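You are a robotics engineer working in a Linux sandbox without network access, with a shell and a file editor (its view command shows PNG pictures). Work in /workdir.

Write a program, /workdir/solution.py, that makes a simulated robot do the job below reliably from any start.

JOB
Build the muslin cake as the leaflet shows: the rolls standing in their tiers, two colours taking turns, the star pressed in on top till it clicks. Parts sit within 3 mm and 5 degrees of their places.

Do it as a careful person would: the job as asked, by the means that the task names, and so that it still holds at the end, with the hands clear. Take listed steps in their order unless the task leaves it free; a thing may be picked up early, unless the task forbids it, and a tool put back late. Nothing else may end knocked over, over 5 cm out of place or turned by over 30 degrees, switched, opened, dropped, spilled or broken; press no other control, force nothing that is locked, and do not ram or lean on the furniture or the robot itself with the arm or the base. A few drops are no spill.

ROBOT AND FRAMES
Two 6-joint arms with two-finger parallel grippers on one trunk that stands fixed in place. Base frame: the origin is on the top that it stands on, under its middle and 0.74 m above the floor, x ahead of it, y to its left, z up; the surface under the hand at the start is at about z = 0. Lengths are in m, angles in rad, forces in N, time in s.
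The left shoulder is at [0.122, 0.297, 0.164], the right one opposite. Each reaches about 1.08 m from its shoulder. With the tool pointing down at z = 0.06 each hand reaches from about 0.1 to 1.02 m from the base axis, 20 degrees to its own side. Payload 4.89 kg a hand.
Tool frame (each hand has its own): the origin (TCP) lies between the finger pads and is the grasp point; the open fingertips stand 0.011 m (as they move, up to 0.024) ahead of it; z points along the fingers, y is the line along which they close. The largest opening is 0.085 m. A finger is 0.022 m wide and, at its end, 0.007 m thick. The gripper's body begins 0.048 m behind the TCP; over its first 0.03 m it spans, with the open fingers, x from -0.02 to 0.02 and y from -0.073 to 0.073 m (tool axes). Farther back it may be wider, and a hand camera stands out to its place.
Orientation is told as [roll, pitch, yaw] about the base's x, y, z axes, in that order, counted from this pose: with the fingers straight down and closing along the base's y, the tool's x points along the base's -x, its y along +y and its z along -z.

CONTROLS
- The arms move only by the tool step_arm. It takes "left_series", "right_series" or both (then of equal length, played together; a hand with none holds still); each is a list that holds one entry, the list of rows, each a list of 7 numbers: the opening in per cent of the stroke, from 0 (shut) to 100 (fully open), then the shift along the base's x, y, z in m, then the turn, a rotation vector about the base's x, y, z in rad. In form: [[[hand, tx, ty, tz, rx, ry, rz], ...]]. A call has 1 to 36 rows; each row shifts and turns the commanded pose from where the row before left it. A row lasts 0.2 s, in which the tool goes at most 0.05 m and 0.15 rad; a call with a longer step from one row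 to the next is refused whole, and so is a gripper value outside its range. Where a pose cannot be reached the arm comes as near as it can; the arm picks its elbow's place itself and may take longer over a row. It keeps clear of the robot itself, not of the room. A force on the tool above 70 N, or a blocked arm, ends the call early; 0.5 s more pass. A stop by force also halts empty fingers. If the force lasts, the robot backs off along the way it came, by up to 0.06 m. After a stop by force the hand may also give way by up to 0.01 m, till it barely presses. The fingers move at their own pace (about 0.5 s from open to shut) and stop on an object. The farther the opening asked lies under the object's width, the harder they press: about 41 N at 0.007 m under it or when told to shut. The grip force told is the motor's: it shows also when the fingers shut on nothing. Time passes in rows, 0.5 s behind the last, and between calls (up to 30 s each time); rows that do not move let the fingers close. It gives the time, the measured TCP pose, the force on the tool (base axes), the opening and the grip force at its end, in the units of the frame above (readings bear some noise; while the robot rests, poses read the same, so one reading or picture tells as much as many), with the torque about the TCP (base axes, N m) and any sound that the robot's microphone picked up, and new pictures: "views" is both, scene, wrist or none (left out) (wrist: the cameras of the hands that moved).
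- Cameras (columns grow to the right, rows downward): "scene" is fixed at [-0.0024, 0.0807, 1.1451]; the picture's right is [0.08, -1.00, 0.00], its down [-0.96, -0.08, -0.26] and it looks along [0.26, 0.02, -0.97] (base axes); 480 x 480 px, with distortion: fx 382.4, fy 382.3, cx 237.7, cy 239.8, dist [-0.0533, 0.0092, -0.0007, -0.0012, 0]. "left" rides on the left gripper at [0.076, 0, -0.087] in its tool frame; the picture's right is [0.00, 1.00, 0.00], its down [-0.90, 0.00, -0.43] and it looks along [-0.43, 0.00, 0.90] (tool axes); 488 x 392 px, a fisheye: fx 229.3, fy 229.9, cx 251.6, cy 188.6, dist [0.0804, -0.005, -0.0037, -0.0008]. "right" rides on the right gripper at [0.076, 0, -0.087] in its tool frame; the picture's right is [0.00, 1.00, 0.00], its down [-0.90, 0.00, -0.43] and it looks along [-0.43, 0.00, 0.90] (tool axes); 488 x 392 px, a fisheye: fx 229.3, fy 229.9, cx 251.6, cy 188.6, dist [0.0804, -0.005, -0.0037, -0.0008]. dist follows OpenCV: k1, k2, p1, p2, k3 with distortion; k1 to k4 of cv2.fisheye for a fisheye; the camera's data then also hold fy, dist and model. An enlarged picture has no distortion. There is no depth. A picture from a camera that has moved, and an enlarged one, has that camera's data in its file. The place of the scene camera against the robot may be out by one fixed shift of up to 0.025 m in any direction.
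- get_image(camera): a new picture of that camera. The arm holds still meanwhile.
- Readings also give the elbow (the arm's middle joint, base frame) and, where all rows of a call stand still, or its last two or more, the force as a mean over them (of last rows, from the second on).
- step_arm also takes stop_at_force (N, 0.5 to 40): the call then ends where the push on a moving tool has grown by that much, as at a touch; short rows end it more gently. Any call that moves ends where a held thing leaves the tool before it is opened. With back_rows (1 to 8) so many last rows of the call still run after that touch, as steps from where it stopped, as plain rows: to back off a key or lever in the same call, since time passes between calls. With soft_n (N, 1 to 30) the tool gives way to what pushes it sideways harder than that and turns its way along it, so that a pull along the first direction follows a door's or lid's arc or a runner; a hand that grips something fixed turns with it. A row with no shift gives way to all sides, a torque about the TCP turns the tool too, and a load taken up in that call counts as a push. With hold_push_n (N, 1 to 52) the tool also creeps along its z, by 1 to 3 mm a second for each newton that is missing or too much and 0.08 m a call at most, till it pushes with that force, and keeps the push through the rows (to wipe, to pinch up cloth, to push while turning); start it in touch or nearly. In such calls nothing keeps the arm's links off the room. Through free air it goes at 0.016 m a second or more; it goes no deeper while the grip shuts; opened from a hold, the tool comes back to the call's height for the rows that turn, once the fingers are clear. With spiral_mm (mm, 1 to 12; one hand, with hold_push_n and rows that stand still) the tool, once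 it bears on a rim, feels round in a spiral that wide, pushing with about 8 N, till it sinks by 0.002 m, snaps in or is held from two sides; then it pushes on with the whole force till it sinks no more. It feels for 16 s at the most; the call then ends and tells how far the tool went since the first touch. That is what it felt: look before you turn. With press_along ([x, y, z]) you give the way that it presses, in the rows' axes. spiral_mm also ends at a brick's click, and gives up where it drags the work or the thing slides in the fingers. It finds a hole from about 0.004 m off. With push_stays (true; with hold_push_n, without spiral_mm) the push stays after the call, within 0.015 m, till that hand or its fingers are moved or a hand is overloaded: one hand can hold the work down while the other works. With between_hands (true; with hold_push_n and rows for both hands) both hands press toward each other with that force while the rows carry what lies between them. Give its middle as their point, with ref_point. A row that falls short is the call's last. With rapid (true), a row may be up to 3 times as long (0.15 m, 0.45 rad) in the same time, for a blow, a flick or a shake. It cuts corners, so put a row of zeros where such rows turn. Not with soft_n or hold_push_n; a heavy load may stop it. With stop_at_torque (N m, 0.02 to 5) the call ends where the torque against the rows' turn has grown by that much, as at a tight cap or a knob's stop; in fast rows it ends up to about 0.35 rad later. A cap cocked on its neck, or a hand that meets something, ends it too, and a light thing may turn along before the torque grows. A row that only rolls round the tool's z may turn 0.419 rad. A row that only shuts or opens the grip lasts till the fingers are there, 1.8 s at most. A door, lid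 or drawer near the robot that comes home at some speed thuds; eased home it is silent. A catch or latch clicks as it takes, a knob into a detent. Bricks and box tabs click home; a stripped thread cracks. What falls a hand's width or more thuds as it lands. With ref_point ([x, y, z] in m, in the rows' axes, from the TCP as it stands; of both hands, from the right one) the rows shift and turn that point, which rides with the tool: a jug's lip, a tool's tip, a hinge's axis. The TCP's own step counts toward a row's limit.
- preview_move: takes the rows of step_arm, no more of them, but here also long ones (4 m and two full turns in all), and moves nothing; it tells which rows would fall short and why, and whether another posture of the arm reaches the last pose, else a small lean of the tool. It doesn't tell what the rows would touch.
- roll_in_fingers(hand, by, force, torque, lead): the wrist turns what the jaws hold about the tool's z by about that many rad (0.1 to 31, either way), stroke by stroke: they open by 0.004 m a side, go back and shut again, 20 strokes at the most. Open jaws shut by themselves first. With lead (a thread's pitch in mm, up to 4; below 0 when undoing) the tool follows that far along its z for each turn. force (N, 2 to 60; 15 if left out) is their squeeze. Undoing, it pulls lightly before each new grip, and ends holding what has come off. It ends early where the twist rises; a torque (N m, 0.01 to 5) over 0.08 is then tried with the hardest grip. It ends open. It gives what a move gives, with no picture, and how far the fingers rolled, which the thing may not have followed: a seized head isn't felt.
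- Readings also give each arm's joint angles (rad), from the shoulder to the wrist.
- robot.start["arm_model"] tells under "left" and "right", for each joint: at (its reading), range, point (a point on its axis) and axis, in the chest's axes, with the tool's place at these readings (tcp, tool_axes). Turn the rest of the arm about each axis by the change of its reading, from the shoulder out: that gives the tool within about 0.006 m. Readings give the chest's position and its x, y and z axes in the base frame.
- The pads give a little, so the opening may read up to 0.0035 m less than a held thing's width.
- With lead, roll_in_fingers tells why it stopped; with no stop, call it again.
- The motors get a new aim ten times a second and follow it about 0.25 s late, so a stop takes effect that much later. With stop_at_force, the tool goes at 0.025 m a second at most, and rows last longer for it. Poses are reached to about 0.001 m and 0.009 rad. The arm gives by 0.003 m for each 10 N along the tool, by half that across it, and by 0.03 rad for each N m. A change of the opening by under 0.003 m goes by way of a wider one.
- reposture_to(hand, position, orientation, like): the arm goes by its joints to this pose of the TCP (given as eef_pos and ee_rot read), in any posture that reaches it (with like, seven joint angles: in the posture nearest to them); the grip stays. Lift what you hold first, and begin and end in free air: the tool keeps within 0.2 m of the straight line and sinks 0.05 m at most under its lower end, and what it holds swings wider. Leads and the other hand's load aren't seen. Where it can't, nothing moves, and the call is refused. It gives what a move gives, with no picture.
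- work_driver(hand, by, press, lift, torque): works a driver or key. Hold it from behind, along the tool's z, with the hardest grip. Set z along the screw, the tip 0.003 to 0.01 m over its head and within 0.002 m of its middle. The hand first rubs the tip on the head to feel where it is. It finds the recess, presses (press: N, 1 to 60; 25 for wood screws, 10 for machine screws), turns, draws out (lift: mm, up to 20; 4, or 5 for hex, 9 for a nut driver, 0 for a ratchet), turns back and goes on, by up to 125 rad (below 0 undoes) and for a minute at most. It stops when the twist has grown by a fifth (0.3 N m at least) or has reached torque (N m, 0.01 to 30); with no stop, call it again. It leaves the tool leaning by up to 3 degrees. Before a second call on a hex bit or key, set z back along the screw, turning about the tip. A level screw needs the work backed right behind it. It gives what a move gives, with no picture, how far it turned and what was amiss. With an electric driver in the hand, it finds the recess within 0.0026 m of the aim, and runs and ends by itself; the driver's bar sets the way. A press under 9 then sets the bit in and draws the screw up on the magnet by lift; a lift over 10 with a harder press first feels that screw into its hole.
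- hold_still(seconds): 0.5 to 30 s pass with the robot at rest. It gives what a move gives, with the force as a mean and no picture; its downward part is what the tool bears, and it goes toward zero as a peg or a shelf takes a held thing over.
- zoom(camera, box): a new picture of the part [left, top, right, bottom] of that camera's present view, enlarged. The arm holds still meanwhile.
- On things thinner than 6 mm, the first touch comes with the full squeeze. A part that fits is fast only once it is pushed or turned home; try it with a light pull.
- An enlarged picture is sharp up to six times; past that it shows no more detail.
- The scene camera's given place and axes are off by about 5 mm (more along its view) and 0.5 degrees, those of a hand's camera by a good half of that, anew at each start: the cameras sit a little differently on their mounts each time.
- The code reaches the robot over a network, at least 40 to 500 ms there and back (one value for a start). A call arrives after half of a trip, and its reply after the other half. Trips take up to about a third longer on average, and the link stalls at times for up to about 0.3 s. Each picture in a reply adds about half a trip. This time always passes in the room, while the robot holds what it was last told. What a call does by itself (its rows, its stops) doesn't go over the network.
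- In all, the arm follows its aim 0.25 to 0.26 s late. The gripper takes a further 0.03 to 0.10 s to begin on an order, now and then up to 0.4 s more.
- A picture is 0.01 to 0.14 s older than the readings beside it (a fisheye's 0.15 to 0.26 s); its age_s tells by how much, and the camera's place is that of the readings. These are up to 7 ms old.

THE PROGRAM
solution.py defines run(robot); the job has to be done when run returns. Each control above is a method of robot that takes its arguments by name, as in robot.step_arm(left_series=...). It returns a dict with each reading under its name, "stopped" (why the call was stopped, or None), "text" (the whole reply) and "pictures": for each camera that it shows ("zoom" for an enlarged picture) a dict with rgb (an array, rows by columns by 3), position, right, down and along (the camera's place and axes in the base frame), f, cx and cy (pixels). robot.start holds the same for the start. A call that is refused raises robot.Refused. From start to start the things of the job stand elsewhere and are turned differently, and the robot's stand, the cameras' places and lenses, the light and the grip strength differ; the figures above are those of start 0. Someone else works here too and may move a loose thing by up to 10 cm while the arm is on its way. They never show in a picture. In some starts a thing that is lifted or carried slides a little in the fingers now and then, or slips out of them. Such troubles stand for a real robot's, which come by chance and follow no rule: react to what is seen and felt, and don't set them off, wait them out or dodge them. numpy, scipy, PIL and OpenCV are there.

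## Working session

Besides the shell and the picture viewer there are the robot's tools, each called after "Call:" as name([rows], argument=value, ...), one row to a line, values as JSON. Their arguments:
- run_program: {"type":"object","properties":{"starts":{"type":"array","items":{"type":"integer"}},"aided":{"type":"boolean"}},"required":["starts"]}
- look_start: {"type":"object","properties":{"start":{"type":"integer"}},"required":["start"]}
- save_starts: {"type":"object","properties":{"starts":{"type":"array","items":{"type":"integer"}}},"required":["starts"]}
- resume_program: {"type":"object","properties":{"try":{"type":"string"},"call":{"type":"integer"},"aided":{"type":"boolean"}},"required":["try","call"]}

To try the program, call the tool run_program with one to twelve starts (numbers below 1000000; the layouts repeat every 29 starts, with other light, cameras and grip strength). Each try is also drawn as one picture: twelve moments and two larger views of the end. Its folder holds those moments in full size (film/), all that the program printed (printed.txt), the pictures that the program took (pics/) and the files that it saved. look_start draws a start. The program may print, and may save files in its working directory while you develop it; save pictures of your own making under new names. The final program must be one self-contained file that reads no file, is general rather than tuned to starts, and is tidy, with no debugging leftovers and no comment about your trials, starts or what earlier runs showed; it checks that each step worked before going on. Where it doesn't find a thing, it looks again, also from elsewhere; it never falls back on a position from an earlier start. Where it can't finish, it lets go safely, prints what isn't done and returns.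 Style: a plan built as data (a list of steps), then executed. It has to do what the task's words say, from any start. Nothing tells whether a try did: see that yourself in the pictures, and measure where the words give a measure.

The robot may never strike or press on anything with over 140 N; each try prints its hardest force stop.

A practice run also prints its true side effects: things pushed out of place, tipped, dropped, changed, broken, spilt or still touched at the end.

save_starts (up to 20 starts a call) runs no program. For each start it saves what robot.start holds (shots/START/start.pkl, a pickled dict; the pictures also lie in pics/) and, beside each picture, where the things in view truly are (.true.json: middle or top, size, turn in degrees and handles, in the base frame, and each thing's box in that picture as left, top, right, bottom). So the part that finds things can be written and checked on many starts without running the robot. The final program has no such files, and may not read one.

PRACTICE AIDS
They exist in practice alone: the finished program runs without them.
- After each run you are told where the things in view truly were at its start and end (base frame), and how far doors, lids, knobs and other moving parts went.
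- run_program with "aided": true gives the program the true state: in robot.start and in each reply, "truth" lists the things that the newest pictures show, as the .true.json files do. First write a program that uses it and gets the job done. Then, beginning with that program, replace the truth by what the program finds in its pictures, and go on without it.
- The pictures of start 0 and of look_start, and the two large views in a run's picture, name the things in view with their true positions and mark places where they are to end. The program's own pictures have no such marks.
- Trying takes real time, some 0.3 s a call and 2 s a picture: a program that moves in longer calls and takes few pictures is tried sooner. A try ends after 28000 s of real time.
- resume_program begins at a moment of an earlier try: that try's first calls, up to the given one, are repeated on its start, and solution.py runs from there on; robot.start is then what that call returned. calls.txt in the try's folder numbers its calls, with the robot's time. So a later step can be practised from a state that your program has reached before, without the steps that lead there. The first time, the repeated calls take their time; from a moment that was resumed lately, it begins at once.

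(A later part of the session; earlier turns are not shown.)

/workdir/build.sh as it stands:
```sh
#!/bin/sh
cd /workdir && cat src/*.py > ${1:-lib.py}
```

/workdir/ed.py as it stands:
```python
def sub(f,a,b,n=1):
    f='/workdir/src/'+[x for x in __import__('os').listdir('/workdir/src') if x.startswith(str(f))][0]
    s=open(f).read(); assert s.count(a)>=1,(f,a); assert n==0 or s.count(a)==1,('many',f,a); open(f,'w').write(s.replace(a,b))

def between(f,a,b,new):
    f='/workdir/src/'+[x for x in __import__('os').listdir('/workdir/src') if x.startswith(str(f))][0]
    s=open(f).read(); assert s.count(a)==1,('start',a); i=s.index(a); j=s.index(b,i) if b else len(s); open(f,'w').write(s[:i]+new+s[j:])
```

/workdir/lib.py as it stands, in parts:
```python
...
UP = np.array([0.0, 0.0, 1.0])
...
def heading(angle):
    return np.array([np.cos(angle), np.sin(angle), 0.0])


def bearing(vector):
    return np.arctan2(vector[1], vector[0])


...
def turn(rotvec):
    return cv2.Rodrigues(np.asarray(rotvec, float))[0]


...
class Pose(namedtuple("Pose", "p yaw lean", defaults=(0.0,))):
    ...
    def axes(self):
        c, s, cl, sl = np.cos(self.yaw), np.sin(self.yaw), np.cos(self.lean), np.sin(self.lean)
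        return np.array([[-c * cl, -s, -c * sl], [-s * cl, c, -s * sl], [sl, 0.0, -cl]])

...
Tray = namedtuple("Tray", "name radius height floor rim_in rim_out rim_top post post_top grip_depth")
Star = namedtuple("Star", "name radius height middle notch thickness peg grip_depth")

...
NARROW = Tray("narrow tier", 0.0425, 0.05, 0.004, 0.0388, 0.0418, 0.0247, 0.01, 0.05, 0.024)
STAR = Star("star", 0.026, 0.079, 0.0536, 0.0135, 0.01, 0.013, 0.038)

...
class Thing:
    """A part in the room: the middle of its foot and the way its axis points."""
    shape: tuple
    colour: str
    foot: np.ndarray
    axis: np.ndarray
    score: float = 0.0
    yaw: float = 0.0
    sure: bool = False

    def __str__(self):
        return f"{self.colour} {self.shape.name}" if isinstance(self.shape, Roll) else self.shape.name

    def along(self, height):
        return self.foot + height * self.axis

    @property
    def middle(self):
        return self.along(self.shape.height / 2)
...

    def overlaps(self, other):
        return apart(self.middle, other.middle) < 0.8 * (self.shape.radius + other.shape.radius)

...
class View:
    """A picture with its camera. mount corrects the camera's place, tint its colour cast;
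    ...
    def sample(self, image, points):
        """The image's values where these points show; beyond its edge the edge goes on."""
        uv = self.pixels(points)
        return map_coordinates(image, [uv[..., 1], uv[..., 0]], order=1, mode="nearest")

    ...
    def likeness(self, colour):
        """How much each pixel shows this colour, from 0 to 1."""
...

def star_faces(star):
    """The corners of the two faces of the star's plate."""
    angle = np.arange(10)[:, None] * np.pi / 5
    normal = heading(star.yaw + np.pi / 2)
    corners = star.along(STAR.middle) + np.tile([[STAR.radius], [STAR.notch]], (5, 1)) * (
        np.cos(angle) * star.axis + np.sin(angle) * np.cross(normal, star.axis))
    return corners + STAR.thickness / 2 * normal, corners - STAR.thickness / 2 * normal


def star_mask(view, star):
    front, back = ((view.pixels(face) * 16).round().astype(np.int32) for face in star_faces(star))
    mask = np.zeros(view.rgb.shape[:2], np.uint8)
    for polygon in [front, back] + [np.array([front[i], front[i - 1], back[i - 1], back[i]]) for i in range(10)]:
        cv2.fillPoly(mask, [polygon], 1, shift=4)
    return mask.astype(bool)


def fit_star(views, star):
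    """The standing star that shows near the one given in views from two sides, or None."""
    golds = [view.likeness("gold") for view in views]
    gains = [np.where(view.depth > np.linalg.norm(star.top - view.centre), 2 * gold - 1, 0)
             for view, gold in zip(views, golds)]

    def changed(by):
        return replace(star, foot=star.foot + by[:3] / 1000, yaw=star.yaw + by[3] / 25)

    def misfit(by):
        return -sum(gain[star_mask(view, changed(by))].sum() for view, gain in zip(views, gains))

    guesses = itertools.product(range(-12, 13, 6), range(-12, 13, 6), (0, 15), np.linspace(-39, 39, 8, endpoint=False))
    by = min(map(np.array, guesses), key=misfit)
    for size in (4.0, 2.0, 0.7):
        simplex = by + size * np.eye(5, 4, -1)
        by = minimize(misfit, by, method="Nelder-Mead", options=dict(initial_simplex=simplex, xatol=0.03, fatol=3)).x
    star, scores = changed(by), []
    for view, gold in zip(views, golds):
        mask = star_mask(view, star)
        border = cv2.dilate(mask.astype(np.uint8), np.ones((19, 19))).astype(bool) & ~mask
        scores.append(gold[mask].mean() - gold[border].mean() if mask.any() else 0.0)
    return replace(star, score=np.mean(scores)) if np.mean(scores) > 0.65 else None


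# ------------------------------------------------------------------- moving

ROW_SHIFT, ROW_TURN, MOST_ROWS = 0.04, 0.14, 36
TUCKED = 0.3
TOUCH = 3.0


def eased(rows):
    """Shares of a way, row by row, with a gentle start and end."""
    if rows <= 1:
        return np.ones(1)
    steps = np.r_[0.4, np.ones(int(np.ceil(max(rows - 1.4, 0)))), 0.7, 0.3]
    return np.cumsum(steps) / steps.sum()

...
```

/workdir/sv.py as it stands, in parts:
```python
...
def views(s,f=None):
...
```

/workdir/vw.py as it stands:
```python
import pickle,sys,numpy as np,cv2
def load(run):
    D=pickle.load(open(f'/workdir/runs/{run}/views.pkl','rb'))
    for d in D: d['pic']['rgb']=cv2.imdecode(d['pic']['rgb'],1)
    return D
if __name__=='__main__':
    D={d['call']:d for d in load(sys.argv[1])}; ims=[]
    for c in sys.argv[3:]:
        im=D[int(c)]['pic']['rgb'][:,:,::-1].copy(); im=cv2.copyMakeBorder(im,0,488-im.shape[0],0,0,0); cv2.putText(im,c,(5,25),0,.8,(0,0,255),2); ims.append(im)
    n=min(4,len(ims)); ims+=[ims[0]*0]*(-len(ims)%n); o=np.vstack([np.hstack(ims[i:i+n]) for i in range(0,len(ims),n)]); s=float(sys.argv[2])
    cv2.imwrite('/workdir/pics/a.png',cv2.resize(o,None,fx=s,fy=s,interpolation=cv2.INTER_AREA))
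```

View /workdir/pics/a.png

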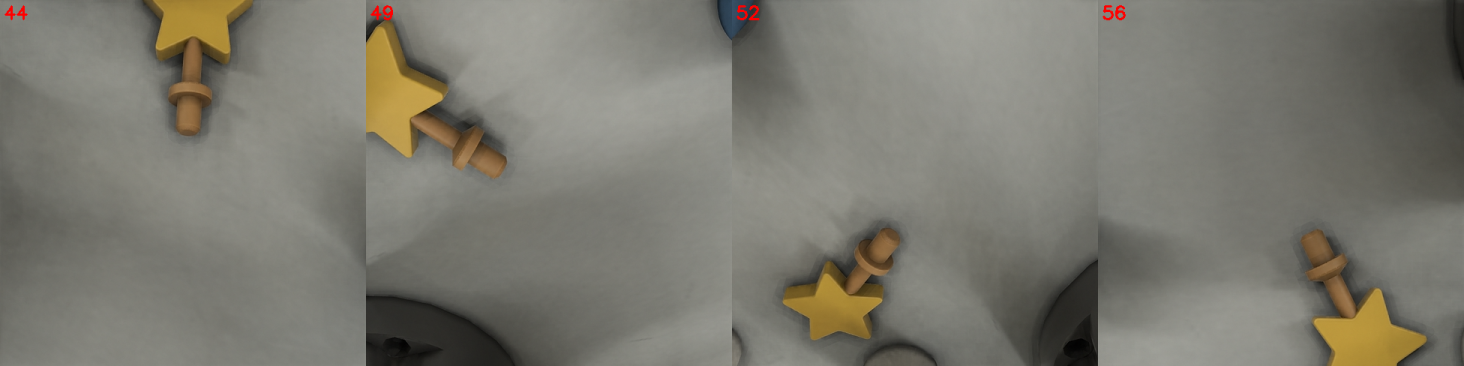

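```bash
cd /workdir && python3 - <<'E'
from ed import sub, between
between(40,"def star_faces(star):","def star_mask(",'''def star_faces(star):
    """The corners of the two faces of the star's plate."""
    angle, side = np.arange(10)[:, None] * np.pi / 5, heading(star.yaw)
    corners = star.along(STAR.middle) + np.tile([[STAR.radius], [STAR.notch]], (5, 1)) * (
        np.cos(angle) * star.axis + np.sin(angle) * side)
    half = STAR.thickness / 2 * np.cross(star.axis, side)
    return corners + half, corners - half


''')
between(40,"def fit_star(views, star):",None,'''def fit_star(views, star):
    """The star that shows near the one given, with the same tilt; or None. Its height takes two views."""
    golds = [view.likeness("gold") for view in views]
    gains = [np.where(view.depth > np.linalg.norm(star.top - view.centre), 2 * gold - 1, 0)
             for view, gold in zip(views, golds)]

    def changed(by):
        axis = turn(by[0] / 25 * UP) @ star.axis
        middle = star.along(STAR.middle) + np.pad(by, (0, 4 - len(by)))[1:] / 1000
        return replace(star, foot=middle - STAR.middle * axis, axis=axis, yaw=star.yaw + by[0] / 25)

    def misfit(by):
        return -sum(gain[star_mask(view, changed(by))].sum() for view, gain in zip(views, gains))

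    turns = np.arange(-4, 4) * (9.8 if star.upright else 3.9)
    guesses = itertools.product(turns, *[range(-12, 13, 6)] * 2, *[(0, 15)] * (len(views) > 1))
    by = min(map(np.array, guesses), key=misfit)
    for size in (4.0, 2.0, 0.7):
        simplex = by + size * np.eye(len(by) + 1, len(by), -1)
        by = minimize(misfit, by, method="Nelder-Mead", options=dict(initial_simplex=simplex, xatol=0.03, fatol=3)).x
    star, scores = changed(by), []
    for view, gold in zip(views, golds):
        mask = star_mask(view, star)
        border = cv2.dilate(mask.astype(np.uint8), np.ones((19, 19))).astype(bool) & ~mask
        scores.append(gold[mask].mean() - gold[border].mean() if mask.any() else 0.0)
    return replace(star, score=np.mean(scores)) if np.mean(scores) > 0.65 else None


def fit_lying_star(views, star):
    """The star that lies near the one given, its stem pointing whichever way; or None."""
    def stem(angle):
        laid = star.laid(angle)
        points = np.array([laid.along(height) for height in np.linspace(0.003, 0.03, 10)])
        return sum(view.sample(view.likeness("wood"), points).sum() for view in views)

    star = fit_star(views, star.laid(0.0))
    return star and fit_star(views, star.laid(max(bearing(star.axis) + np.arange(5) * 0.4 * np.pi, key=stem)))
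''')
sub(15,'''    def overlaps(self, other):''','''    def laid(self, angle):
        """The part lying on the table with its top towards this bearing. The star's collar props its foot up."""
        if self.shape is STAR:
            axis = heading(angle) * np.cos(STAR.droop) - UP * np.sin(STAR.droop)
            middle = self.along(STAR.middle) * [1, 1, 0] + STAR.rest * UP
            return replace(self, foot=middle - STAR.middle * axis, axis=axis, yaw=angle + np.pi / 2, by_points=True)
        middle = self.middle * [1, 1, 0] + self.shape.radius * UP
        return replace(self, foot=middle - self.shape.height / 2 * heading(angle), axis=heading(angle))

    def overlaps(self, other):''')
sub(15,'''"name radius height middle notch thickness peg grip_depth")''','''"name radius height middle notch thickness span peg rest droop grip_depth")''')
sub(15,'''0.0135, 0.01, 0.013, 0.038)''','''0.0135, 0.01, 0.048, 0.013, 0.0066, 0.065, 0.038)''')
sub(15,'''    sure: bool = False
''','''    sure: bool = False
    by_points: bool = False
''')
E
./build.sh; cat > t_lys.py <<'E'
import vw,time,re
from lib import *
def V(d): return View(d['pic'],d['mount'],d['tint'],d['robot'])
def sh(t): return t and (np.round(t.along(STAR.middle)*1e3,1).tolist(),round(float(np.degrees(bearing(t.axis))),1),round(float(np.degrees(t.yaw)),1),round(float(t.score),2))
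D=vw.load('018_start3')[-4:]; W=[V(d) for d in D]
g=Thing(STAR,'gold',np.array([.085,.235,0]),UP)
for v in W:
    m=v.likeness('gold')>.5; u=np.argwhere(m).mean(0)[::-1]; ray=v.axes@np.r_[(u-v.middle)/v.focal,1]; print(np.round(v.centre+ray*(.01-v.centre[2])/ray[2],3))
    p=v.centre+ray*(.01-v.centre[2])/ray[2]
g=Thing(STAR,'gold',p*[1,1,0],UP)
for idx in ([0,1,2,3],[2,3],[1,2],[0,2],[2],[3],[1]):
    t=time.time(); print(idx,sh(fit_lying_star([W[i] for i in idx],g)),'standing',sh(fit_star([W[i] for i in idx],g)),'%.1f'%(time.time()-t))
E
python3 t_lys.py
```

```text
[0.196 0.3   0.01 ]
[0.201 0.297 0.01 ]
[0.201 0.302 0.01 ]
[0.198 0.305 0.01 ]
[0, 1, 2, 3] ([203.1, 304.6, 6.7], 26.6, 116.6, 0.9) standing None 5.7
[2, 3] ([203.2, 305.0, 6.7], 27.1, 117.1, 0.91) standing None 2.2
[1, 2] ([203.3, 305.1, 6.3], 26.2, 116.2, 0.9) standing None 2.5
[0, 2] ([202.7, 304.1, 7.6], 26.7, 116.7, 0.89) standing None 2.3
[2] ([203.0, 305.3, 6.6], 27.6, 117.6, 0.9) standing None 0.8
[3] ([203.1, 304.8, 6.6], 27.0, 117.0, 0.94) standing None 0.7
[1] ([203.4, 304.6, 6.6], 25.7, 115.7, 0.91) standing None 0.7
```

```bash
cd /workdir && wc -l src/*.py && cat src/10_body.py src/15_parts.py
```

```text
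  217 src/10_body.py
   99 src/15_parts.py
  115 src/20_view.py
  130 src/30_scan.py
  219 src/40_fit.py
  167 src/50_arm.py
  164 src/60_room.py
  220 src/70_lookout.py
  587 src/80_builder.py
   38 src/90_plan.py
 1956 total
"""Builds the muslin cake of the leaflet with two arms and their hand cameras."""
import itertools
from collections import Counter, namedtuple
from contextlib import suppress
from dataclasses import dataclass, replace
from functools import cache, cached_property

import cv2
import numpy as np
from scipy.ndimage import map_coordinates
from scipy.optimize import least_squares, minimize
from scipy.spatial.transform import Rotation
from scipy.stats.qmc import Halton

# ----------------------------------------------------------------- geometry

UP = np.array([0.0, 0.0, 1.0])
FINGERS_DOWN = np.diag([-1.0, 1.0, -1.0])


class Setback(Exception):
    """Something did not go as meant; a new look at the place is due before the next try."""

    def __init__(self, reason, place=None):
        super().__init__(reason)
        self.place = place


def wrap(angle):
    return (angle + np.pi) % (2 * np.pi) - np.pi


def heading(angle):
    return np.array([np.cos(angle), np.sin(angle), 0.0])


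def bearing(vector):
    return np.arctan2(vector[1], vector[0])


def apart(a, b):
    """Distance in the plane of the table."""
    return np.hypot(a[0] - b[0], a[1] - b[1])


def turn(rotvec):
    return cv2.Rodrigues(np.asarray(rotvec, float))[0]


def turn_between(old, new):
    return Rotation.from_matrix(new @ old.T).as_rotvec()


def across(axis):
    """Two directions square to an axis and to each other."""
    first = np.cross([0.0, 1.0, 0.0] if abs(axis[2]) > 0.7 else UP, axis)
    first /= np.linalg.norm(first)
    return first, np.cross(axis, first)


def circle(centre, radius, axis=UP, count=90):
    angle = np.linspace(0, 2 * np.pi, count, endpoint=False)[:, None]
    u, v = across(axis)
    return centre + radius * (np.cos(angle) * u + np.sin(angle) * v)


class Pose(namedtuple("Pose", "p yaw lean", defaults=(0.0,))):
    """Tool pose: fingers down, leaned about the closing line, then turned about the vertical."""

    @property
    def axes(self):
        c, s, cl, sl = np.cos(self.yaw), np.sin(self.yaw), np.cos(self.lean), np.sin(self.lean)
        return np.array([[-c * cl, -s, -c * sl], [-s * cl, c, -s * sl], [sl, 0.0, -cl]])

    def shifted(self, by):
        return self._replace(p=self.p + by)

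    def backed(self, by):
        return self.shifted(-by * self.axes[:, 2])

    def at_height(self, z):
        return self._replace(p=np.array([self.p[0], self.p[1], z]))


def pose_with(local, world, yaw, lean=0.0):
    """The pose that brings a point of the tool frame to a point of the room."""
    return Pose(np.asarray(world) - Pose(0, yaw, lean).axes @ local, yaw, lean)


# ---------------------------------------------------------------- the robot

STROKE = 0.0853
CAMERA = np.array([0.076, 0.0, -0.087])
CAMERA_DIP = 0.445
UPPER_ARM, FOREARM, SIDESTEP, WRIST, HAND = 0.425, 0.392, 0.134, 0.1, 0.242
UNDER_SHOULDER = 0.077
WIDE_BERTH, NARROW_BERTH, LINK_BERTH = 0.022, 0.0015, 0.023


def fingertip(opening):
    """How far the fingertips stand ahead of the TCP."""
    return np.sqrt(0.0572 ** 2 - (opening / 2 - 0.005) ** 2) - 0.033


def balls(a, b, radius, count):
    """A rod as a row of balls (x, y, z, radius)."""
    a, b = np.asarray(a, float), np.asarray(b, float)
    return np.c_[a + np.linspace(0, 1, count)[:, None] * (b - a), np.full(count, radius)]


@cache
def hand_balls(opening):
    """Gripper and camera in the tool frame."""
    half, tip = opening / 2, fingertip(opening)
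    rods = [balls([0, 0, -0.088], [0, 0, -0.14], 0.04, 3),
            balls([0.04, 0, -0.11], [0.082, 0, -0.1], 0.024, 3)]
    for s in (-1, 1):
        for x in (-0.0075, 0.0, 0.0075):
            rods.append(balls([x, s * (half + 0.0035), tip - 0.0035],
                              [x, s * (half + 0.0035), tip - 0.034], 0.004, 4))
        for x in (-0.004, 0.004):
            rods.append(balls([x, s * (half + 0.0075), tip - 0.013],
                              [x, s * (half + 0.0075), tip - 0.034], 0.007, 3))
        rods.append(balls([0, s * (half + 0.014), tip - 0.05],
                          [0, s * (0.045 + half / 3), -0.068], 0.016, 3))
    return np.vstack(rods)


def carried(local, pose):
    return np.c_[pose.p + local[:, :3] @ pose.axes.T, local[:, 3]]


def ball_gap(a, b):
    distance = np.linalg.norm(a[:, None, :3] - b[None, :, :3], axis=2)
    return (distance - a[:, None, 3] - b[None, :, 3]).min()


def pillar_gap(a, pillars):
    """Least gap between balls and upright cylinders (x, y, radius, top)."""
    out = np.hypot(a[:, None, 0] - pillars[:, 0], a[:, None, 1] - pillars[:, 1]) - pillars[:, 2]
    over = a[:, None, 2] - pillars[:, 3]
    return (np.hypot(np.maximum(out, 0), np.maximum(over, 0)) - a[:, None, 3]).min()


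MAST = np.vstack([balls([0, 0, 0.01], [0, 0, 0.1], 0.052, 4),
                  balls([0.045, 0, 0.11], [-0.11, 0, 0.11], 0.036, 6),
                  balls([-0.01, 0, 0.14], [-0.28, 0, 1.0], 0.03, 24)])


class Kinematics:
    """One arm in its working posture: elbow up, hand beyond the wrist."""

    def __init__(self, start, name):
        self.side = 1.0 if name == "right" else -1.0
        self.base = np.add(start["chest position"], start["arm_model"][name]["point"][0])
        self.limits = np.array(start["arm_model"][name]["range"])
        self.column = balls(self.base * [1, 1, 0.1], self.base, 0.066, 4)

    def facing(self, p):
        """Bearing of the arm's plane when the wrist is over p."""
        offset = np.arcsin(SIDESTEP / max(apart(p, self.base), SIDESTEP))
        return bearing(p - self.base) - self.side * offset

    def facing_in(self, pose):
        return wrap(self.facing(pose.p - HAND * pose.axes[:, 2]))

    def shoulder(self, facing):
        """The shoulder's housing, which stands out sideways low over the table."""
        aside = self.side * heading(facing + np.pi / 2)
        return balls(self.base + 0.07 * aside, self.base + 0.15 * aside, 0.064, 3)

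    def swivel(self, start, pillars):
        """How far the arm can turn either way from a bearing before its shoulder comes near these pillars."""
        pillars, ends = np.reshape(pillars, (-1, 4)), [-np.pi, np.pi]
        pillars = pillars[np.hypot(*(pillars[:, :2] - self.base[:2]).T) - pillars[:, 2] < 0.214 + LINK_BERTH]
        for end, step in enumerate((-0.03, 0.03)) if len(pillars) else ():
            facing, least = start, min(LINK_BERTH, pillar_gap(self.shoulder(start), pillars) - 0.0005)
            while abs(facing) < np.pi and pillar_gap(self.shoulder(facing + step), pillars) > least:
                facing += step
            ends[end] = facing + step / 3
        return ends

    def ahead(self, facing, reach, z):
        """The point that lies so far out along the arm's plane."""
        aside = self.side * SIDESTEP * heading(facing + np.pi / 2)
        return self.base * [1, 1, 0] + reach * heading(facing) + aside + z * UP

    def links(self, pose):
        """Balls round the arm (near links, far links), or None where it cannot take the pose."""
        across, _, along = pose.axes.T
        last = pose.p - HAND * along
        if apart(last, self.base) < SIDESTEP + 0.03:
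            return None
        facing = wrap(self.facing(last))
        out, aside = heading(facing), self.side * heading(facing + np.pi / 2)
        pitch = np.arctan2(-along @ out, -along[2])
        forward = np.cos(pitch) * out - np.sin(pitch) * UP
        wrist = last - WRIST * forward - 0.127 * aside
        r, h = (wrist - self.base) @ out, wrist[2] - self.base[2]
        bend = (r * r + h * h - UPPER_ARM ** 2 - FOREARM ** 2) / (2 * UPPER_ARM * FOREARM)
        if not -0.955 < bend < 0.96 or abs(along @ aside) > 0.9:
            return None
        bend = np.arccos(bend)
        lift = np.arctan2(r, h) - np.arctan2(FOREARM * np.sin(bend), UPPER_ARM + FOREARM * np.cos(bend))
        roll = np.arctan2(self.side * across @ np.cross(along, forward), -across @ forward)
        joints = np.array([self.side * facing, lift, bend, lift + bend - pitch, -roll])
        low, high = self.limits[[0, 1, 3, 4, 6]].T
        if (joints < low + 0.08).any() or (joints > high - 0.08).any():
            return None
        elbow = self.base + UPPER_ARM * (np.sin(lift) * out + np.cos(lift) * UP)
        near = np.vstack([self.shoulder(facing), balls(self.base + 0.138 * aside, elbow + 0.138 * aside, 0.056, 9)[1:]])
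        far = np.vstack([balls(wrist - 0.02 * aside, wrist + 0.127 * aside, 0.044, 4),
                         balls(last - 0.12 * forward, last, 0.044, 4),
                         balls(last - 0.02 * along, last + 0.1 * along, 0.044, 4),
                         balls(elbow + 0.15 * aside, elbow, 0.062, 4),
                         balls(elbow, wrist, 0.046, 9)[1:-1]])
        return near, far


# ---------------------------------------------------------------- the parts

Roll = namedtuple("Roll", "name radius height grip_depth")
Tray = namedtuple("Tray", "name radius height floor rim_in rim_out rim_top post post_top grip_depth")
Star = namedtuple("Star", "name radius height middle notch thickness span peg rest droop grip_depth")

MUSLIN = Roll("muslin", 0.022, 0.075, 0.024)
CLOTH = Roll("face cloth", 0.0165, 0.058, 0.022)
SOCK = Roll("sock", 0.0135, 0.044, 0.017)
BOARD = Tray("board", 0.096, 0.118, 0.024, 0.0685, 0.0715, 0.056, 0.0225, 0.1005, 0.024)
WIDE = Tray("wide tier", 0.0555, 0.0805, 0.0042, 0.052, 0.055, 0.03, 0.017, 0.0635, 0.024)
NARROW = Tray("narrow tier", 0.0425, 0.05, 0.004, 0.0388, 0.0418, 0.0247, 0.01, 0.05, 0.024)
STAR = Star("star", 0.026, 0.079, 0.0536, 0.0135, 0.01, 0.048, 0.013, 0.0066, 0.065, 0.038)

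KIT = [(BOARD, "wood", 1), (WIDE, "wood", 1), (NARROW, "wood", 1), (STAR, "gold", 1),
       (MUSLIN, "blue", 3), (MUSLIN, "white", 3), (CLOTH, "yellow", 3), (CLOTH, "green", 3),
       (SOCK, "pink", 5)]


@dataclass(eq=False)
class Thing:
    """A part in the room: the middle of its foot and the way its axis points."""
    shape: tuple
    colour: str
    foot: np.ndarray
    axis: np.ndarray
    score: float = 0.0
    yaw: float = 0.0
    sure: bool = False
    by_points: bool = False

    def __str__(self):
        return f"{self.colour} {self.shape.name}" if isinstance(self.shape, Roll) else self.shape.name

    def along(self, height):
        return self.foot + height * self.axis

    @property
    def middle(self):
        return self.along(self.shape.height / 2)

    @property
    def top(self):
        return self.along(self.shape.height)

    @property
    def upright(self):
        return self.axis[2] > 0.8

    @property
    def kind(self):
        return self.shape, self.colour

    def moved(self, by):
        return replace(self, foot=self.foot + by)

    def laid(self, angle):
        """The part lying on the table with its top towards this bearing. The star's collar props its foot up."""
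        if self.shape is STAR:
            axis = heading(angle) * np.cos(STAR.droop) - UP * np.sin(STAR.droop)
            middle = self.along(STAR.middle) * [1, 1, 0] + STAR.rest * UP
            return replace(self, foot=middle - STAR.middle * axis, axis=axis, yaw=angle + np.pi / 2, by_points=True)
        middle = self.middle * [1, 1, 0] + self.shape.radius * UP
        return replace(self, foot=middle - self.shape.height / 2 * heading(angle), axis=heading(angle))

    def overlaps(self, other):
        return apart(self.middle, other.middle) < 0.8 * (self.shape.radius + other.shape.radius)

    def drums(self):
        """The cylinders (radius, top) that it is made of, from its foot up."""
        shape = self.shape
        if isinstance(shape, Tray):
            return [(shape.radius, shape.floor), (shape.rim_out, shape.rim_top),
                    (shape.post, shape.post_top), (0.005, shape.height)]
        return [(shape.radius, shape.height)]

    def balls(self):
        """Its surface, roughly."""
        centres = np.vstack([circle(self.along(height), radius - 0.009, self.axis, 10)
                             for radius, top in self.drums()[:3] for height in (0.009, top - 0.009)])
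        return np.c_[centres, np.full(len(centres), 0.01)]

    def seen_from(self, p, axes):
        """The same part in the frame that has this origin and these axes."""
        return replace(self, foot=(self.foot - p) @ axes, axis=self.axis @ axes)

    def held_in(self, p, axes):
        """The part, told in the frame that has this origin and these axes, as it stands in the room."""
        return replace(self, foot=p + axes @ self.foot, axis=axes @ self.axis)

    def pillars(self):
        """Upright cylinders (x, y, radius, top) that contain it."""
        shape = self.shape
        if self.upright:
            return [[*self.middle[:2], radius, self.foot[2] + top] for radius, top in self.drums()]
        points = [self.along(share * shape.height) for share in (0.2, 0.5, 0.8)]
        return [[x, y, shape.radius + 0.002, z + shape.radius] for x, y, z in points]
```

```bash
cd /workdir && cat src/20_view.py src/30_scan.py
```

```text
# ----------------------------------------------------------------- pictures

# Hue angle, strength and spread of each colour in the plane of log colour ratios.
HUES = {"blue": (-2.21, 0.58, 0.35), "green": (2.64, 0.41, 0.4), "pink": (0.15, 0.45, 0.45),
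        "yellow": (1.42, 1.0, 0.2), "gold": (1.34, 1.0, 0.2), "wood": (1.14, 0.5, 0.2)}


def blur(image, sigma):
    return cv2.GaussianBlur(image, (0, 0), sigma)


class View:
    """A picture with its camera. mount corrects the camera's place, tint its colour cast;
    the robot's balls and the parts given may hide what lies behind them."""

    def __init__(self, picture, mount=np.zeros(6), tint=np.ones(3), robot=(), parts=()):
        self.picture, self.tint, self.robot, self.parts = picture, tint, robot, parts
        self.rgb = picture["rgb"]
        given = np.column_stack([picture["right"], picture["down"], picture["along"]])
        self.centre = picture["position"] + given @ mount[:3]
        self.axes = given @ turn(mount[3:])
        self.focal = np.array([picture["f"], picture.get("fy", picture["f"])])
        self.middle = np.array([picture["cx"], picture["cy"]])
        self.fisheye = picture.get("model") == "fisheye"

    def pixels(self, points):
        q = (np.asarray(points) - self.centre) @ self.axes
        if not self.fisheye:
            return self.middle + self.focal * q[..., :2] / np.maximum(q[..., 2:], 1e-3)
        r = np.hypot(q[..., 0], q[..., 1])[..., None] + 1e-9
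        angle = np.minimum(np.arctan2(r, q[..., 2:]), 1.5)
        angle = angle * np.polyval([*self.picture["dist"][::-1], 1], angle * angle)
        return self.middle + self.focal * q[..., :2] * angle / r

    def sample(self, image, points):
        """The image's values where these points show; beyond its edge the edge goes on."""
        uv = self.pixels(points)
        return map_coordinates(image, [uv[..., 1], uv[..., 0]], order=1, mode="nearest")

    def metres_per_pixel(self, point):
        return np.linalg.norm(point - self.centre) / self.focal[0]

    @cached_property
    def depth(self):
        """How far each pixel sees before something hides the rest."""
        height, width = self.rgb.shape[:2]
        depth = np.full((height, width), 9.0, np.float32)
        if self.fisheye:
            v, u = np.mgrid[:height, :width]
            depth[np.hypot(u - self.middle[0], v - self.middle[1]) > 1.06 * self.focal[0]] = 0
        lumps = []
        for *centre, radius in self.robot:
            ray = centre - self.centre
            distance = np.linalg.norm(ray)
            if ray @ self.axes[:, 2] > 0.2 * distance and distance > 1.3 * radius:
                radius = radius / np.sqrt(1 - (radius / distance) ** 2) + 0.002
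                lumps.append((distance, circle(centre, radius, ray / distance, 14)))
        for part in self.parts:
            for radius, top in part.drums():
                outline = np.vstack([circle(part.along(height), radius, part.axis, 24) for height in (0, top)])
                lumps.append((np.linalg.norm(part.along(top) - self.centre) + 0.015, outline))
        for distance, outline in sorted(lumps, key=lambda lump: -lump[0]):
            cv2.fillConvexPoly(depth, cv2.convexHull(self.pixels(outline).round().astype(np.int32)), distance)
        return depth

    def sees(self, points):
        uv = self.pixels(points)
        depth = map_coordinates(self.depth, [uv[..., 1], uv[..., 0]], order=0)
        return depth > np.linalg.norm(points - self.centre, axis=-1)

    @cached_property
    def light(self):
        return np.log(self.rgb.astype(np.float32).mean(2) + 8)

    @cached_property
    def warmth(self):
        return (self.rgb / self.tint).astype(np.float32) @ np.float32([1.0, 0.3, -1.0]) / 128

    @cached_property
    def chroma(self):
        """Hue angle and strength of each pixel."""
        r, g, b = np.moveaxis(np.log((self.rgb + 8.0) / self.tint).astype(np.float32), 2, 0)
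        return np.arctan2((r + g) / 2 - b, r - g), np.hypot((r + g) / 2 - b, r - g)

    def likeness(self, colour):
        """How much each pixel shows this colour, from 0 to 1."""
        angle, strength = self.chroma
        if colour in HUES:
            hue, full, spread = HUES[colour]
            return np.clip(2.5 * strength / full - 0.7, 0, 1) * np.exp(-(wrap(angle - hue) / spread) ** 4)
        if colour == "white":
            plain = np.clip(2.5 - cv2.dilate(blur(strength, 1), np.ones((2, 2))) / 0.1, 0, 1)
            pale = np.clip((cv2.erode(self.light, np.ones((3, 3))) - 4.2) / 0.3, 0, 1)
            texture = blur(abs(blur(self.light, 0.6) - blur(self.light, 1.5)), 1.5)
            grain = np.percentile(texture, 25)
            wound = pale * np.clip((texture - 1.5 * grain) / (2 * grain + 0.008), 0, 1)
            ground = np.log(cv2.medianBlur(self.rgb.mean(2).astype(np.uint8), 61) + 8.0)
            bright = np.clip((cv2.dilate(self.light, np.ones((2, 2))) - ground) / 0.12, 0, 1)
            return plain * np.minimum(0.85 * wound + 0.55 * bright, 1)
        if colour == "rim":
            ridge = cv2.morphologyEx(self.light, cv2.MORPH_TOPHAT, np.ones((5, 5)))
            return np.clip(2 - strength / 0.25, 0, 1) * np.clip(ridge / 0.12, 0, 1)
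        if colour == "print":
            return np.clip(blur(self.light, 1.2) - blur(self.light, 4), -0.1, 0.1) * 10
        return np.maximum(np.clip(strength / 0.15 - 1, 0, 1), np.clip(4.6 - self.light, 0, 0.3) / 0.3)

    def colour_at(self, points):
        """Which of the rolls' colours these points show."""
        r, g, b = (np.log((np.median(self.sample(self.rgb[..., c], points)) + 8.0) / self.tint[c]) for c in range(3))
        shade = complex(r - g, (r + g) / 2 - b)
        shades = {name: HUES[name][1] * np.exp(1j * HUES[name][0]) for name in ("blue", "green", "pink", "yellow")}
        shades["white"] = 0
        return min(shades, key=lambda name: abs(shades[name] - shade))


# ------------------------------------------------ finding things on the table

CELL = 0.0025
LEAFLET_WIDTH, LEAFLET_LENGTH, LEAFLET_SLOPE = 0.42, 0.3, np.radians(60)


def table_tint(views):
    """The colour cast of one camera, taken from the grey table."""
    x, y = np.mgrid[0.0:0.55:0.01, -0.7:0.9:0.01]
    points = np.stack([x, y, 0 * x], -1).reshape(-1, 3)
    shades = np.vstack([np.column_stack([view.sample(view.rgb[..., c], points[view.sees(points)]) + 8.0
                                         for c in range(3)]) for view in views])
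    return np.median(shades / shades.mean(1, keepdims=True), axis=0)


class Scan:
    """Several pictures laid over each other on level planes above a part of the table."""

    def __init__(self, views, low, high):
        self.views = views
        cells = 4 * np.ceil(np.subtract(high, low)[:2] / (4 * CELL)).astype(int)
        self.x, self.y = np.reshape(low[:2], (2, 1, 1)) + CELL * np.indices(cells)
        self.colour, self.images, self.planes = None, [], {}

    def unfold(self, colour, grid):
        """Each view's likeness over a flat grid of points, with the weight that it deserves."""
        coarse = cv2.resize(grid, None, fx=0.25, fy=0.25, interpolation=cv2.INTER_AREA)
        if colour != self.colour:
            self.colour, self.images = colour, [view.likeness(colour).astype(np.float32) for view in self.views]
        for view, image in zip(self.views, self.images):
            uv, distance = (cv2.resize(values.astype(np.float32), grid.shape[1::-1])
                            for values in (view.pixels(coarse), np.linalg.norm(coarse - view.centre, axis=-1)))
            nearness = np.minimum(0.4 / distance, 1)
            weight = (cv2.remap(view.depth, uv, None, cv2.INTER_NEAREST) > distance) * nearness ** 2 * nearness
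            yield cv2.remap(image, uv, None, cv2.INTER_LINEAR), weight

    def level(self, z):
        return np.stack([self.x, self.y, np.full_like(self.x, z)], -1)

    def plane(self, colour, z, slack=1):
        """How well the views agree that this colour lies at this height."""
        if (colour, z) not in self.planes:
            total, weights = 0.0, 0.08
            for image, weight in self.unfold(colour, self.level(z)):
                total = total + weight * cv2.dilate(image, np.ones((slack, slack)))
                weights = weights + weight
            self.planes[colour, z] = (total / weights) ** 2
        return self.planes[colour, z]

    def covers(self, point):
        """Whether the views could have shown a part at this point."""
        inside = (self.x.min() + 0.025 < point[0] < self.x.max() - 0.025
                  and self.y.min() + 0.025 < point[1] < self.y.max() - 0.025)
        return inside and sum(view.sees(point[None])[0] for view in self.views) >= 2

    @staticmethod
    def match(plane, outside, band=0.008, around=1.0):
        """Mean within a shape less the mean in a band round it; outside(x, y) is the distance from its edge."""
        distance = outside(*np.mgrid[-34:35, -34:35] * CELL)
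        inner, outer = distance < 0, (distance > 0.003) & (distance < 0.003 + band)
        return cv2.filter2D(plane, -1, inner / inner.sum() - around * outer / outer.sum())

    def disc(self, colour, z, radius, around=1.0):
        return self.match(self.plane(colour, z), lambda x, y: np.hypot(x, y) - radius, around=around)

    def bar(self, colour, z, length, width):
        """The best match of a bar at any bearing, and that bearing."""
        angles = np.linspace(0, np.pi, 18, endpoint=False)
        scores = np.array([self.match(self.plane(colour, z), lambda x, y, a=a: np.maximum(
            abs(x * np.cos(a) + y * np.sin(a)) - length / 2,
            abs(y * np.cos(a) - x * np.sin(a)) - width / 2)) for a in angles])
        return scores.max(0), angles[scores.argmax(0)]

    def peaks(self, score, least):
        best = (score >= cv2.dilate(score, np.ones((9, 9)))) & (score > least)
        return [((i, j), np.array([self.x[i, j], self.y[i, j], 0.0])) for i, j in np.argwhere(best)]

    def rolls(self, shape, colour):
        score = self.disc(colour, shape.height, shape.radius - 0.002)
        found = [Thing(shape, colour, p, UP, score[at]) for at, p in self.peaks(score, 0.2)]
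        score, angle = self.bar(colour, 1.4 * shape.radius, shape.height - 0.003, 1.6 * shape.radius)
        for at, p in self.peaks(score, 0.25):
            axis = heading(angle[at])
            found.append(Thing(shape, colour, p + shape.radius * UP - shape.height / 2 * axis, axis, score[at] - 0.08))
        return found

    def trays(self, shape, colour):
        rim = self.match(self.plane("rim", shape.rim_top, slack=2),
                         lambda x, y: abs(np.hypot(x, y) - shape.rim_in - 0.0015) - 0.002, 0.005)
        post = self.disc(colour, shape.post_top - 0.006, shape.post, around=0.0)
        score = 1.6 * np.sqrt(np.maximum(rim, 0) * np.maximum(post, 0))
        return [Thing(shape, colour, p, UP, score[at]) for at, p in self.peaks(score, 0.25)]

    def stars(self, shape, colour):
        score, angle = self.bar(colour, shape.middle + 0.006, 1.7 * shape.radius, 1.2 * shape.thickness)
        return [Thing(shape, colour, p, UP, score[at], angle[at]) for at, p in self.peaks(score, 0.2)]

    def claims(self):
        """Everything that looks like a part, the likeliest first."""
        finders = {Roll: self.rolls, Tray: self.trays, Star: self.stars}
        claims = [thing for shape, colour, _ in KIT for thing in finders[type(shape)](shape, colour)]
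        busy = self.plane("clutter", 0.01)
        for claim in claims:
            distance = np.hypot(self.x - claim.middle[0], self.y - claim.middle[1]) - claim.shape.radius
            claim.score -= 0.7 * max(busy[(distance > 0.01) & (distance < 0.035)].mean() - 0.15, 0)
        return sorted((claim for claim in claims if claim.score > 0.15), key=lambda claim: -claim.score)

    def clutter(self):
        """Low pillars over whatever is not bare table."""
        cells = self.level(0.01)[2::5, 2::5][cv2.blur(self.plane("clutter", 0.01), (5, 5))[2::5, 2::5] > 0.4]
        return np.c_[cells[:, :2], np.tile([0.009, 0.04], (len(cells), 1))]

    def leaflets(self):
        """Where printed sheets lean: the middle of each one's lower edge."""
        up, y = np.mgrid[0.005:0.195:0.004, -1.2:1.198:0.004]
        edges, profiles = np.arange(0.4, 0.72, 0.005), []
        for edge in edges:
            grid = np.stack([edge + up * np.cos(LEAFLET_SLOPE), y, up * np.sin(LEAFLET_SLOPE)], -1)
            image, weight = np.array(list(self.unfold("print", grid))).transpose(1, 0, 2, 3)
            agreement = (image * weight).sum(0) ** 2 - ((image * weight) ** 2).sum(0)
            profiles.append((agreement / (weight.sum(0) ** 2 - (weight ** 2).sum(0) + 0.05)).mean(0))
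        score = cv2.blur(np.array(profiles), (int(0.95 * LEAFLET_WIDTH / 0.004), 1))
        found = []
        while score.max() > 0.06:
            i, j = np.unravel_index(score.argmax(), score.shape)
            found.append(np.array([edges[i], y[0, j], score[i, j]]))
            score[:, abs(y[0] - y[0, j]) < LEAFLET_WIDTH] = 0
        return found
```

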